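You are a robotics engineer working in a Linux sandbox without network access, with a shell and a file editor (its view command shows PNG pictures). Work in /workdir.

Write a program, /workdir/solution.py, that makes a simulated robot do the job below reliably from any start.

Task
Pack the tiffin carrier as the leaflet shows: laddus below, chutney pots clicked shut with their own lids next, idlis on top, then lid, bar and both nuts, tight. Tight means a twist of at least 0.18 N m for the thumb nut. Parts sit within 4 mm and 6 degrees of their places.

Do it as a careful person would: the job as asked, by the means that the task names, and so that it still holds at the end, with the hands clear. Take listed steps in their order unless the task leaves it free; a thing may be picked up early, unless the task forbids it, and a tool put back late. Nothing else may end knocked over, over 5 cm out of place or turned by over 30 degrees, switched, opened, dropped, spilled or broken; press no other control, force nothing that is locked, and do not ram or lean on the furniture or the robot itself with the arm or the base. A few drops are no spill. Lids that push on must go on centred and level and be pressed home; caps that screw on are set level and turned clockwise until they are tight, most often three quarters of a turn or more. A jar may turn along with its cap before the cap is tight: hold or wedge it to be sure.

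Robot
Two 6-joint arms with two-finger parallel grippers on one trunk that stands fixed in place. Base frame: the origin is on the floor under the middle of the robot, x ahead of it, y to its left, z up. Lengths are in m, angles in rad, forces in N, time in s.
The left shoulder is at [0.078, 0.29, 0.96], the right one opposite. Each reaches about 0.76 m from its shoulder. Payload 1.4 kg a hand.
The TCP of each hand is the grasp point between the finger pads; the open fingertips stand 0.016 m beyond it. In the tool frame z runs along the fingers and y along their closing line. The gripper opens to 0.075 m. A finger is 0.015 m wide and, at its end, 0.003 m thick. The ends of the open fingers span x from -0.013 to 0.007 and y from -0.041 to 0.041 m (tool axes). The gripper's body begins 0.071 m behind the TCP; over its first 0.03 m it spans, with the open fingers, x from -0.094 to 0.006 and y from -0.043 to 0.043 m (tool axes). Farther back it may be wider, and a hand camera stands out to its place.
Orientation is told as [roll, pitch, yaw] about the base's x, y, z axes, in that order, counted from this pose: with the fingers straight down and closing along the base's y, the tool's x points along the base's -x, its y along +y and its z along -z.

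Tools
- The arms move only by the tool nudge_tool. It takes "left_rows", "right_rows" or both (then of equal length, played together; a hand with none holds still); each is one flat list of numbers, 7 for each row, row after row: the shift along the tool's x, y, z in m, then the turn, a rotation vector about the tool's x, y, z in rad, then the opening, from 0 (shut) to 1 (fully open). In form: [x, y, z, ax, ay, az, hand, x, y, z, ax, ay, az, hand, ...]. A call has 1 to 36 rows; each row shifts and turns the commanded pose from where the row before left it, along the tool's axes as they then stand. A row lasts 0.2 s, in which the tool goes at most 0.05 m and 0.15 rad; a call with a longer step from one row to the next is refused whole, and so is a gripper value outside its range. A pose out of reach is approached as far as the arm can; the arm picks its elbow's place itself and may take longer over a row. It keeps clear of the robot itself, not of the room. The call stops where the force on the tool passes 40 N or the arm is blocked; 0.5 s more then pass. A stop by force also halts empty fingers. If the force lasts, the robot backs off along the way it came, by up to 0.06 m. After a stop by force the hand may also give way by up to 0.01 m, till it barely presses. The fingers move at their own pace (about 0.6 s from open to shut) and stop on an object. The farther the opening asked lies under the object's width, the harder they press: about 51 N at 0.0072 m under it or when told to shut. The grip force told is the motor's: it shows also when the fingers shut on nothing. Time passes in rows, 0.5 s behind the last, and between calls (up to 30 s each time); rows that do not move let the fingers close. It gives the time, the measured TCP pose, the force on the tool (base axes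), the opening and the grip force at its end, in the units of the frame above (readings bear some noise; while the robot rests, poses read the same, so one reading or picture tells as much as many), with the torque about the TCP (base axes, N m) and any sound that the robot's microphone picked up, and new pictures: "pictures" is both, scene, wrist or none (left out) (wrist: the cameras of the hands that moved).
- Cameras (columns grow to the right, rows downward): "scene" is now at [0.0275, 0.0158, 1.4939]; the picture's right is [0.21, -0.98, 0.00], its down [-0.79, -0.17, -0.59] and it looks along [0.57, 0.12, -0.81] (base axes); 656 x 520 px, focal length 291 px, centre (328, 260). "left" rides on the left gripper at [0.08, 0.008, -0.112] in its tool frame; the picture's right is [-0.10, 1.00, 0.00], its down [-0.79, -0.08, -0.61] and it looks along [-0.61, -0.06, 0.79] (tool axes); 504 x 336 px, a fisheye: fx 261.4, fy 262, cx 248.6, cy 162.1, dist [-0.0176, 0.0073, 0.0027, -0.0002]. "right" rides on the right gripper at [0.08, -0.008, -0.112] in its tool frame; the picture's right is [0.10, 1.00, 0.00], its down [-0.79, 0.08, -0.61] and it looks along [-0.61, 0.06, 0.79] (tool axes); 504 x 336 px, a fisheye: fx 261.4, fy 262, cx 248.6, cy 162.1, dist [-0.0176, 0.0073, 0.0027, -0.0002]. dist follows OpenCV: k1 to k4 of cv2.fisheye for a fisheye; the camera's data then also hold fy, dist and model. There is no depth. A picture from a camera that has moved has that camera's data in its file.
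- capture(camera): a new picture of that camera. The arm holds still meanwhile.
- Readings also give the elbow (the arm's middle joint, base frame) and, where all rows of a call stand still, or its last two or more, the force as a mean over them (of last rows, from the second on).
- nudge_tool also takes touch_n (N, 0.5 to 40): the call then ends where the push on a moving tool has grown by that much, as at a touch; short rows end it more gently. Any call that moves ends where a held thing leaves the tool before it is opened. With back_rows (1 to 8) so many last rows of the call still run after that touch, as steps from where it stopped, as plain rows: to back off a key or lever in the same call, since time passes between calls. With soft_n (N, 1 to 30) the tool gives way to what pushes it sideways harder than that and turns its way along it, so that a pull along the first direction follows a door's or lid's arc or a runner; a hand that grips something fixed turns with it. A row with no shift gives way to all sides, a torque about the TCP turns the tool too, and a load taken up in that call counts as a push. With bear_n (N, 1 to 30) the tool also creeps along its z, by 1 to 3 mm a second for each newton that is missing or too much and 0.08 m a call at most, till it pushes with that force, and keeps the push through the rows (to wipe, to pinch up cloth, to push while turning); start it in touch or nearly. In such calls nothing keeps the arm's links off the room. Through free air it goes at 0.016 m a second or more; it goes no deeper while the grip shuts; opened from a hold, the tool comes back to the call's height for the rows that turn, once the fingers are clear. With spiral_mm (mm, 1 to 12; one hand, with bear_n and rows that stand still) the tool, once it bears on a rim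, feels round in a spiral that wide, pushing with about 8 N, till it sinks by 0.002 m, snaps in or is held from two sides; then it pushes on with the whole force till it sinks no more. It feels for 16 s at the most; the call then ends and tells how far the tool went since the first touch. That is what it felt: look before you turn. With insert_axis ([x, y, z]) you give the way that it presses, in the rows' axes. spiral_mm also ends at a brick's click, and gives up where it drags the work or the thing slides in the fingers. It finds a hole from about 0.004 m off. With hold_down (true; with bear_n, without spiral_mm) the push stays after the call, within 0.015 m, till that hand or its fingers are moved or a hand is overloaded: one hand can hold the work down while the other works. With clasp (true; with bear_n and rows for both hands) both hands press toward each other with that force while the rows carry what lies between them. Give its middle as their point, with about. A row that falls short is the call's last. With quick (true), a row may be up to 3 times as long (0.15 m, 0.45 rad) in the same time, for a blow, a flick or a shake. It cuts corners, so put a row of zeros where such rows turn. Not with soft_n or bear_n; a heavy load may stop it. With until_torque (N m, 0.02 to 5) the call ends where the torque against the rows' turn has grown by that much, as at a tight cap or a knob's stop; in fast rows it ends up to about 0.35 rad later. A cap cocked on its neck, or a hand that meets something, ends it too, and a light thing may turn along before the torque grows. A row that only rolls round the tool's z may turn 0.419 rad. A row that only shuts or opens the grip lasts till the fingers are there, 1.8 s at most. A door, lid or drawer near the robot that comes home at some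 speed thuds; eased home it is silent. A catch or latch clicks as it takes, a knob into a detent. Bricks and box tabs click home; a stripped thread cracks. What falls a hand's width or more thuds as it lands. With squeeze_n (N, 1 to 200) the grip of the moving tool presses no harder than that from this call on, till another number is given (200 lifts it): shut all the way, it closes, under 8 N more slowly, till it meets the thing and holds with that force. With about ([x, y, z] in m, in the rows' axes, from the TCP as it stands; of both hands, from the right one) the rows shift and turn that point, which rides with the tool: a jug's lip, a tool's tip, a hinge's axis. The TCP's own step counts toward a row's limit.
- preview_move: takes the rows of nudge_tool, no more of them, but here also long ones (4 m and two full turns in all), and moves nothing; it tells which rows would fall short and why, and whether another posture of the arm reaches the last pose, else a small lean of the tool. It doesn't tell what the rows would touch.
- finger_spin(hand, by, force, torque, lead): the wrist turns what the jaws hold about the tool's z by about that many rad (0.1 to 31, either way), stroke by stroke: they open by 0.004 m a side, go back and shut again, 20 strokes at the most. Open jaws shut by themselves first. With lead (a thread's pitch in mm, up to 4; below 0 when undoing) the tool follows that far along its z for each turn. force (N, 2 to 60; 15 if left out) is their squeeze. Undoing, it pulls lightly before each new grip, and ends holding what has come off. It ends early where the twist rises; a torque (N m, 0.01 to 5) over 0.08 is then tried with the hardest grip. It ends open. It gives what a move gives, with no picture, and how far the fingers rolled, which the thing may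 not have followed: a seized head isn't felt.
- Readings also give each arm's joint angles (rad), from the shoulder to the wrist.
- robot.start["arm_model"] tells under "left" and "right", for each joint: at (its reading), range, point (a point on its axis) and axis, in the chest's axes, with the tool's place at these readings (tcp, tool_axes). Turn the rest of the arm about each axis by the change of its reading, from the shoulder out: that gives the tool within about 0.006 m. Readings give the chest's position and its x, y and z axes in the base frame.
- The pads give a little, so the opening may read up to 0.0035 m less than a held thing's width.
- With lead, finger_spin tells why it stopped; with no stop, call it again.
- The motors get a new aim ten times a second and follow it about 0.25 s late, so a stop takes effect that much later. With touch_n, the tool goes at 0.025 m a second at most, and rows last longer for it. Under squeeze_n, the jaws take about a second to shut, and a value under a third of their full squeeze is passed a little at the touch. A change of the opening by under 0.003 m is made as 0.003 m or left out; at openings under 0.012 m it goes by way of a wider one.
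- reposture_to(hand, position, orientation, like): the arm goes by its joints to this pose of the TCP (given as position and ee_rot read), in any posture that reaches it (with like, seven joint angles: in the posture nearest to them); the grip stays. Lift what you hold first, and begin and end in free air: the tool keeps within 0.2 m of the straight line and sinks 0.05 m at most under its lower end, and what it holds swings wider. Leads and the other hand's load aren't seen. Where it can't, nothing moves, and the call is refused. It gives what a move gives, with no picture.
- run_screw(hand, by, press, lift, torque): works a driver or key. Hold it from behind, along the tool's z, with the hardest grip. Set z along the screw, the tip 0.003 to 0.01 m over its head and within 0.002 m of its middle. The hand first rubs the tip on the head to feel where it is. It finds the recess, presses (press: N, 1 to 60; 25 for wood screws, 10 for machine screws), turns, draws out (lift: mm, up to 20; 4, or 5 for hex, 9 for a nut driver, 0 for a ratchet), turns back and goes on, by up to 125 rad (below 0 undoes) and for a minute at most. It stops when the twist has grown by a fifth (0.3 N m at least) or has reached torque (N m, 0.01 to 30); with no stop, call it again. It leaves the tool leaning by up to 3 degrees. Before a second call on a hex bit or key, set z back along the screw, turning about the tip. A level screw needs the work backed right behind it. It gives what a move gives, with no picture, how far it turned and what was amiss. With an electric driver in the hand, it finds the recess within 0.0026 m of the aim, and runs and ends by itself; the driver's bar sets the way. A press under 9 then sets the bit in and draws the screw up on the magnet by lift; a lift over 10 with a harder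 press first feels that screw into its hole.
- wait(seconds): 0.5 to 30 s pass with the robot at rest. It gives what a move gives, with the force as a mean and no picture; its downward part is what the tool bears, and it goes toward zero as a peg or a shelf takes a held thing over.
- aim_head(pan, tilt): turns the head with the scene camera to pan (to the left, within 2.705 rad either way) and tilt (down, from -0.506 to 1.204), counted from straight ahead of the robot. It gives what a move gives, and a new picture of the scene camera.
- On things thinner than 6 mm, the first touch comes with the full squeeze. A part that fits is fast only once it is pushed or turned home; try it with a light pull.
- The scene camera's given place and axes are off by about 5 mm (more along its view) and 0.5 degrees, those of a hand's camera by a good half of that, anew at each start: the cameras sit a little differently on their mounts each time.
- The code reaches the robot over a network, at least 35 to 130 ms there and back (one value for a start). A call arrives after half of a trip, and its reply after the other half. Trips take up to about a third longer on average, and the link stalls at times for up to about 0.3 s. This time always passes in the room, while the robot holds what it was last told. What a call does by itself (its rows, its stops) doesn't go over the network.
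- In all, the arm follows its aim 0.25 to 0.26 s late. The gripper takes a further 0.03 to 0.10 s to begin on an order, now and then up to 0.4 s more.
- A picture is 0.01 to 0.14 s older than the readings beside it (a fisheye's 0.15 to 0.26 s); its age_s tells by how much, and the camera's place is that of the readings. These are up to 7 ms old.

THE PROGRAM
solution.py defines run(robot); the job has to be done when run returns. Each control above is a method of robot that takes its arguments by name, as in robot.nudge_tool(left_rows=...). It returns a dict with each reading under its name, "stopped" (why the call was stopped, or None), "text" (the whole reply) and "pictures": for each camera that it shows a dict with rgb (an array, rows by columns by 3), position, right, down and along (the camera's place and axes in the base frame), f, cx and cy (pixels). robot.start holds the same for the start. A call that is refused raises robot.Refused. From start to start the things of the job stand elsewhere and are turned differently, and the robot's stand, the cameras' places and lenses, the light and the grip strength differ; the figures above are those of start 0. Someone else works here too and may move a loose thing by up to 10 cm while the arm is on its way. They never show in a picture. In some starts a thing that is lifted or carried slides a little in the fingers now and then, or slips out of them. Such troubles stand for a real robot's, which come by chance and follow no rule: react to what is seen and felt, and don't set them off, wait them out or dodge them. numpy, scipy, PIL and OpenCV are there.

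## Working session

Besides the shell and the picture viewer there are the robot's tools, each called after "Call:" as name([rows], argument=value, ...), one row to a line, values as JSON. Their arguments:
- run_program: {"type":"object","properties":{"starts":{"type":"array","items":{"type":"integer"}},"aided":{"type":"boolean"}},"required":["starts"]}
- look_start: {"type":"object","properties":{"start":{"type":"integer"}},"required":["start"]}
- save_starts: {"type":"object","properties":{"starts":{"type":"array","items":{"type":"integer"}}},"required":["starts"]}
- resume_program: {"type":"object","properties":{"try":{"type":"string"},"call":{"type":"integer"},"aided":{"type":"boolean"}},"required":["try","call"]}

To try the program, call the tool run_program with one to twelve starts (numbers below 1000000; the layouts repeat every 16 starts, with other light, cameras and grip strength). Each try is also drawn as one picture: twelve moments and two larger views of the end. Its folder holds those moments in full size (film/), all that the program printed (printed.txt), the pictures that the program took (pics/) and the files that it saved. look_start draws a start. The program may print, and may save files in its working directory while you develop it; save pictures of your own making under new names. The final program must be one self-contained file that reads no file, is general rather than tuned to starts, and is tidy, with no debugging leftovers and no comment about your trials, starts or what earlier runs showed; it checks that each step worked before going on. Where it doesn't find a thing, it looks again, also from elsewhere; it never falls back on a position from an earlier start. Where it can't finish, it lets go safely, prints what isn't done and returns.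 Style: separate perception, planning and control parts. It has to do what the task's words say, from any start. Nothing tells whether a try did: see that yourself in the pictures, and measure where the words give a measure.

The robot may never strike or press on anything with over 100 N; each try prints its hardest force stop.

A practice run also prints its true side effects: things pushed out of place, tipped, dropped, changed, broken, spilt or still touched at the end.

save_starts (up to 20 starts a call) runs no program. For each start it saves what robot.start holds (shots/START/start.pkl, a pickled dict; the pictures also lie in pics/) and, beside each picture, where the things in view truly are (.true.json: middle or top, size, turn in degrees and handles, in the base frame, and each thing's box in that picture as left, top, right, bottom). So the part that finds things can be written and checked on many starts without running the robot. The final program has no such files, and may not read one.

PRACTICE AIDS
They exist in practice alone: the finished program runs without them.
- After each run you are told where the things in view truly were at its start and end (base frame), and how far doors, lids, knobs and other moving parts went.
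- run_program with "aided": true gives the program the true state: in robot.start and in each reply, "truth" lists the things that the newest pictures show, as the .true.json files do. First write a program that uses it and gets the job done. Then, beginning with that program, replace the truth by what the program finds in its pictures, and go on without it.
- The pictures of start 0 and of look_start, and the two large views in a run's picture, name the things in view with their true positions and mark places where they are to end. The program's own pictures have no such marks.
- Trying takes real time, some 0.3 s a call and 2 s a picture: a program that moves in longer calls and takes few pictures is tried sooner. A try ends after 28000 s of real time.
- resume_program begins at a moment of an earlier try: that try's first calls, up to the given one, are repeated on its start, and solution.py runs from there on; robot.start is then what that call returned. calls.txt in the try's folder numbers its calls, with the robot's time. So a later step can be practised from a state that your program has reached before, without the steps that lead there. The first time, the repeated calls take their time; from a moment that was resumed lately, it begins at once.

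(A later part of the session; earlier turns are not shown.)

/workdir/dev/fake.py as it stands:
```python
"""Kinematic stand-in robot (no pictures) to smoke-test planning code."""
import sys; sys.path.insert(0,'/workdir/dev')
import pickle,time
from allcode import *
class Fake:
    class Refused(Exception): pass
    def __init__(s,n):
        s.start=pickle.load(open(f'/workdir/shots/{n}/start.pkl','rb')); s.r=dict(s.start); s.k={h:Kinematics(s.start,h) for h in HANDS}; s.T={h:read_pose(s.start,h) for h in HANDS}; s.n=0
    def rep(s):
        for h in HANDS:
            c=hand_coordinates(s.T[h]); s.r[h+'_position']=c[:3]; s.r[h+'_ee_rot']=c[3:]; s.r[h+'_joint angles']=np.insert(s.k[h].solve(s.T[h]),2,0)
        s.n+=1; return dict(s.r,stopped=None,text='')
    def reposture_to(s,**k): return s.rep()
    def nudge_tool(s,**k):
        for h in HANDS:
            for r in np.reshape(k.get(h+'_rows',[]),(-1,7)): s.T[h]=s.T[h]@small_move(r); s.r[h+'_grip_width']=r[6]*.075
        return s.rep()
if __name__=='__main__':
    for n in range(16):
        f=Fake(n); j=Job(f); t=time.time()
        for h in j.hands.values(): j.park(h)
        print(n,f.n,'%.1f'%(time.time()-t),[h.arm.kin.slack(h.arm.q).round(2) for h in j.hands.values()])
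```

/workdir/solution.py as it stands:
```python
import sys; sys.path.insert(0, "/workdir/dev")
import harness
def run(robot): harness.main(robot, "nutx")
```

```bash
cd /workdir && cat dev/synth.py | head -40; ls shots | tr '\n' ' '; for s in 1 4; do grep -A400 "STEP 26" runs/023_start$s/log.txt | grep -v "pulse\|settle" | awk '/twist/{printf "%s/%s ",$3,$4;next}{print ""; print substr($0,1,150)}' | grep -v "^$" | grep -v " move " | head -60; done
```

```text
exec(open('/workdir/dev/lib.py').read())
import json
from fake import Fake
def synth(s,back=-0.018):
    f=Fake(s); j=Job(f); w=j.world; T={}
    for a in w.arms.values(): a.errors[6]=back; a.errors[10]=-.02; a.errors[3]=-.02; a.errors[1]=.01
    for fn in glob.glob(f'/workdir/shots/{s}/pics/*.true.json'):
        for t in json.load(open(fn))['things']: T[(t['name'],tuple(t['centre']))]=t
    o=lambda n:sorted([(*t['centre'][:2],np.radians(t['yaw'])) for t in T.values() if t['name']==n])
    z=TABLE_Z+TRAY_FLOOR; sp=np.zeros(6)
    four=o('divided tin')+o('pot tin')+o('tiffin lid'); c=np.mean(four,0); d=np.array(four[1])-four[0]
    j.trays={'left':w.add(Tray(),flat_pose(c[0],c[1],TABLE_Z,np.arctan2(d[1],d[0])),sp)}
    pots=np.array(o('chutney pot')); yaw=pots[0,2]+np.pi/2; c=pots.mean(0)[:2]-.036*heading(yaw)[:2]; R=flat_pose(*c,TABLE_Z,yaw); j.trays['right']=w.add(Tray(),R,sp)
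    j.frame=w.add(Frame(),flat_pose(*o('tiffin frame')[0][:2],TABLE_Z,o('tiffin frame')[0][2]),sp); j.frame.packed=True
    for k,(x,y,a) in enumerate(four): w.add(Tin() if k<3 else Lid(),flat_pose(x,y,z,a),sp)
    at=lambda x,y,dz=0,a=0:R@flat_pose(x,y,TRAY_FLOOR+dz,a)
    for y in (.108,.036,-.036,-.108): w.add(Laddu(),at(-.108,y,.002),sp); w.add(Idli(),at(-.036,y),sp)
    for p,y in ((Pot('green'),.108),(Cap('red'),.036),(Cap('green'),-.036),(Pot('red'),-.108)): w.add(p,at(.036,y),sp)
    w.add(Bar(),at(.108,.048,0,np.pi/2),sp); w.add(Nut(),at(.122,-.063),sp); w.add(Nut(),at(.104,-.119),sp)
    j.planner.unknown_top=TABLE_Z
    for h in HANDS: w.arms[h].q=w.arms[h].solve(hand_pose(PARKED[h]))
    return j
if __name__=='__main__':
    ims=[]
    for s in range(16):
        j=synth(s); w=j.world; st=j.robot.start; p=w.develop('scene',st['pictures']['scene']); p.free[:]=1
        x=np.arange(.75,.1,-.002); y=np.arange(.7,-.6,-.002)[::1]; P=grid(x,y,[TABLE_Z]).reshape(len(x),len(y),3)
        px=np.float32(p.pixel(apply(inverse(p.stated),P))); im=cv2.remap(np.ascontiguousarray(st['pictures']['scene']['rgb'][...,::-1]),px[...,0],px[...,1],cv2.INTER_LINEAR)
        uv=lambda q:(int((.7-q[1])/.002),int((.75-q[0])/.002))
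        for t in j.trays.values(): cv2.polylines(im,[np.array([uv(apply(t.pose,[a*.16,b*.155,0])) for a,b in ((1,1),(1,-1),(-1,-1),(-1,1))])],True,(0,255,0))
        for sy in (.3,-.3): cv2.circle(im,uv((.06,sy)),int(.42/.002),(0,255,255))
        cv2.putText(im,str(s),(5,30),0,1,(0,0,255),2); ims.append(cv2.resize(im,None,fx=.58,fy=.58,interpolation=cv2.INTER_AREA))
    tile(ims,4)
0 1 10 11 12 13 14 15 2 3 4 5 6 7 8 9 [1021] STEP 26 tightening the right nut
[1030] look l cam 1.0mm 0.07deg tra:100 bar:66(1.3,0.8) nut:75(2.0,0.5) nut:60(0.7,0.5) lid:80(1.1,0.5)
[1032] look l cam 0.7mm 0.06deg tra:100 nut:65(1.9,0.4) lid:61(1.4,0.4)
[1040] look r cam 0.3mm 0.07deg tra:100 fra:97 bar:75 nut:78(0.9,0.7) lid:85
[1042] look r cam 0.3mm 0.06deg tra:100 fra:89 nut:72 lid:85
0.30/0.18 0.37/0.18 0.39/0.18 0.41/0.18 0.40/0.18 0.41/0.18 0.42/0.18 0.43/0.18 0.46/0.18 0.39/0.18 0.49/0.18 
[1061] CHECKPOINT 26
[1061] TRUE frame [270.  66.] -37.0| tin(0,1,z99,y0) tin(-1,1,z54,y0) tin(-1,1,z9,y1) lid(0,1,z144,y0) laddu(-29,19,z8,t21) idli(24,-22,z105) laddu(18
[1061] STEP 27 tightening the left nut
-0.69/of 
[1067] look r cam 0.4mm 0.11deg bar:74(1.2,0.9) nut:54(1.1,0.8) nut:72(2.3,0.8) lid:80(1.5,0.8)
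0.89/of 
[1075] look l cam 0.8mm 0.11deg tra:89 tra:100 fra:83 nut:62(0.8,0.4) pot:70 lid:83(0.7,0.4)
0.25/0.12 0.24/0.12 0.26/0.12 0.28/0.12 0.29/0.12 0.30/0.12 0.34/0.12 0.34/0.12 0.32/0.12 0.34/0.12 0.31/0.12 0.32/0.12 0.31/0.12 0.32/0.12 0.31/0.12 0.35/0.12 0.33/0.12 0.33/0.12 0.34/0.12 0.40/0.12 0.35/0.12 0.36/0.12 0.39/0.12 0.34/0.12 0.36/0.12 0.33/0.12 0.35/0.12 0.36/0.12 0.34/0.12 0.37/0.12 0.39/0.12 0.37/0.12 0.39/0.12 0.37/0.12 0.38/0.12 0.40/0.12 0.36/0.12 0.43/0.12 
[1122] CHECKPOINT 27
[1122] TRUE frame [270.  66.] -36.0| tin(0,1,z99,y0) tin(-1,1,z54,y0) tin(-1,2,z9,y0) lid(-0,2,z144,y0) laddu(-30,19,z8,t21) idli(24,-22,z105) laddu(1
[1122] STEP 28 tightening the right nut
-0.00/of 
[1128] look l cam 0.7mm 0.07deg tra:100 bar:52(0.9,1.3) nut:62(0.8,1.1) lid:82(1.0,1.1)
0.99/of 
[1136] look r cam 0.1mm 0.05deg tra:96 fra:87 nut:65(1.0,0.3) lid:90
0.34/0.20 0.43/0.20 0.42/0.20 0.35/0.20 0.39/0.20 0.45/0.20 0.48/0.20 0.50/0.20 
[1152] CHECKPOINT 28
[1152] TRUE frame [270.  66.] -37.0| tin(0,1,z99,y0) tin(-0,0,z54,y0) tin(-1,1,z9,y0) lid(0,1,z144,y0) laddu(-29,18,z8,t21) idli(25,-23,z105) laddu(19
[1159] look s cam 1.1mm 0.07deg tra:100 tra:100 fra:84(1.3,0.0) bar:84(1.4,0.1) nut:57(1.3,0.0) nut:75(1.4,0.0) pot:88(1.3,0.0) lid:76(1.4,0.0)
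[891] STEP 26 tightening the right nut
[900] look l cam 0.6mm 0.06deg tra:100 nut:92(2.3,0.7) lid:82(1.6,1.0)
[902] look l cam 0.2mm 0.07deg tra:100 bar:58(0.8,0.4) nut:92 lid:72
[909] look r cam 0.2mm 0.12deg tra:100 fra:69(1.0,0.9) bar!0(0.9,0.6) nut:85(2.2,0.9) lid:83
[911] look r cam 0.1mm 0.10deg tra:100 fra:66 nut:62(1.0,0.7) lid:79
0.30/0.12 0.51/0.12 
[921] CHECKPOINT 26
[921] TRUE frame [372. -56.] -45.0| tin(1,1,z9,y1) tin(0,0,z54,y0) tin(0,0,z99,y0) lid(1,1,z144,y1) laddu(-26,-18,z10,t19) idli(-28,-21,z105) laddu(-2
[921] STEP 27 tightening the left nut
-1.08/of 
[927] look r cam 0.8mm 0.09deg tra:100 bar:84(1.7,1.1) nut:65(3.4,1.0) lid:63(2.0,1.0)
0.71/of 
[935] look l cam 0.5mm 0.13deg tra:100 tra:100 fra:95(0.9,1.1) nut:57(1.5,1.1) lid:90(0.8,1.1)
0.27/0.13 0.28/0.13 0.34/0.13 0.30/0.13 0.30/0.13 0.28/0.13 0.30/0.13 0.32/0.13 0.33/0.13 0.33/0.13 0.31/0.13 0.34/0.13 0.30/0.13 0.32/0.13 0.30/0.13 0.32/0.13 0.32/0.13 0.37/0.13 0.32/0.13 0.33/0.13 0.33/0.13 0.35/0.13 0.36/0.13 0.36/0.13 0.38/0.13 0.36/0.13 0.37/0.13 0.34/0.13 0.38/0.13 0.35/0.13 0.38/0.13 0.33/0.13 0.38/0.13 0.37/0.13 0.38/0.13 0.39/0.13 0.42/0.13 0.37/0.13 0.40/0.13 0.42/0.13 0.44/0.13 
[986] CHECKPOINT 27
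[986] TRUE frame [373. -52.] -49.0| tin(1,1,z9,y0) tin(0,0,z54,y0) tin(0,0,z99,y0) lid(1,1,z144,y0) laddu(-25,-18,z10,t17) idli(-28,-22,z105) laddu(-2
[986] STEP 28 tightening the right nut
[991] look l cam 0.6mm 0.10deg tra:96 bar:52(4.3,3.9) nut!30(8.4,3.7) lid:85(4.1,3.7)
[993] look l cam 0.6mm 0.14deg tra:100 bar:81(1.0,0.6) nut:75 lid:72(0.7,0.5)
1.15/of 
[1001] look r cam 0.3mm 0.03deg tra:100 fra:67 nut:62 lid:83
0.25/0.14 0.53/0.14 
[1011] CHECKPOINT 28
[1011] TRUE frame [373. -52.] -49.0| tin(1,1,z9,y0) tin(0,0,z54,y0) tin(0,0,z99,y0) lid(1,1,z144,y0) laddu(-25,-18,z10,t17) idli(-28,-22,z105) laddu(-
[1018] look s cam 1.3mm 0.09deg tra:100 tra:100 fra:95(0.8,0.2) bar:76(0.7,0.1) nut:85(0.9,0.2) nut:82(1.0,0.2) pot:78(0.8,0.2) lid:81
```

```bash
cd /workdir && cat build.sh && wc -l src/*.py
```

```text
#!/bin/sh
# dev build: ./build.sh dev NAME  (NAME = function in dev/trial.py) ; final: ./build.sh
cd /workdir
cat src/[a-z]_*.py > dev/allcode.py
if [ "$1" = dev ]; then
printf 'import sys; sys.path.insert(0, "/workdir/dev")\nimport harness\ndef run(robot): harness.main(robot, "%s")\n' "$2" > solution.py
else cp dev/allcode.py solution.py; fi
python3 -m pyflakes dev/allcode.py 2>/dev/null || python3 -m py_compile dev/allcode.py
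   167 src/a_geometry.py
   221 src/b_arm.py
   300 src/c_parts.py
   240 src/d_picture.py
   405 src/e_world.py
   309 src/f_plan.py
   345 src/g_control.py
   110 src/h_job.py
   228 src/i_steps.py
   261 src/j_pack.py
  2586 total
```

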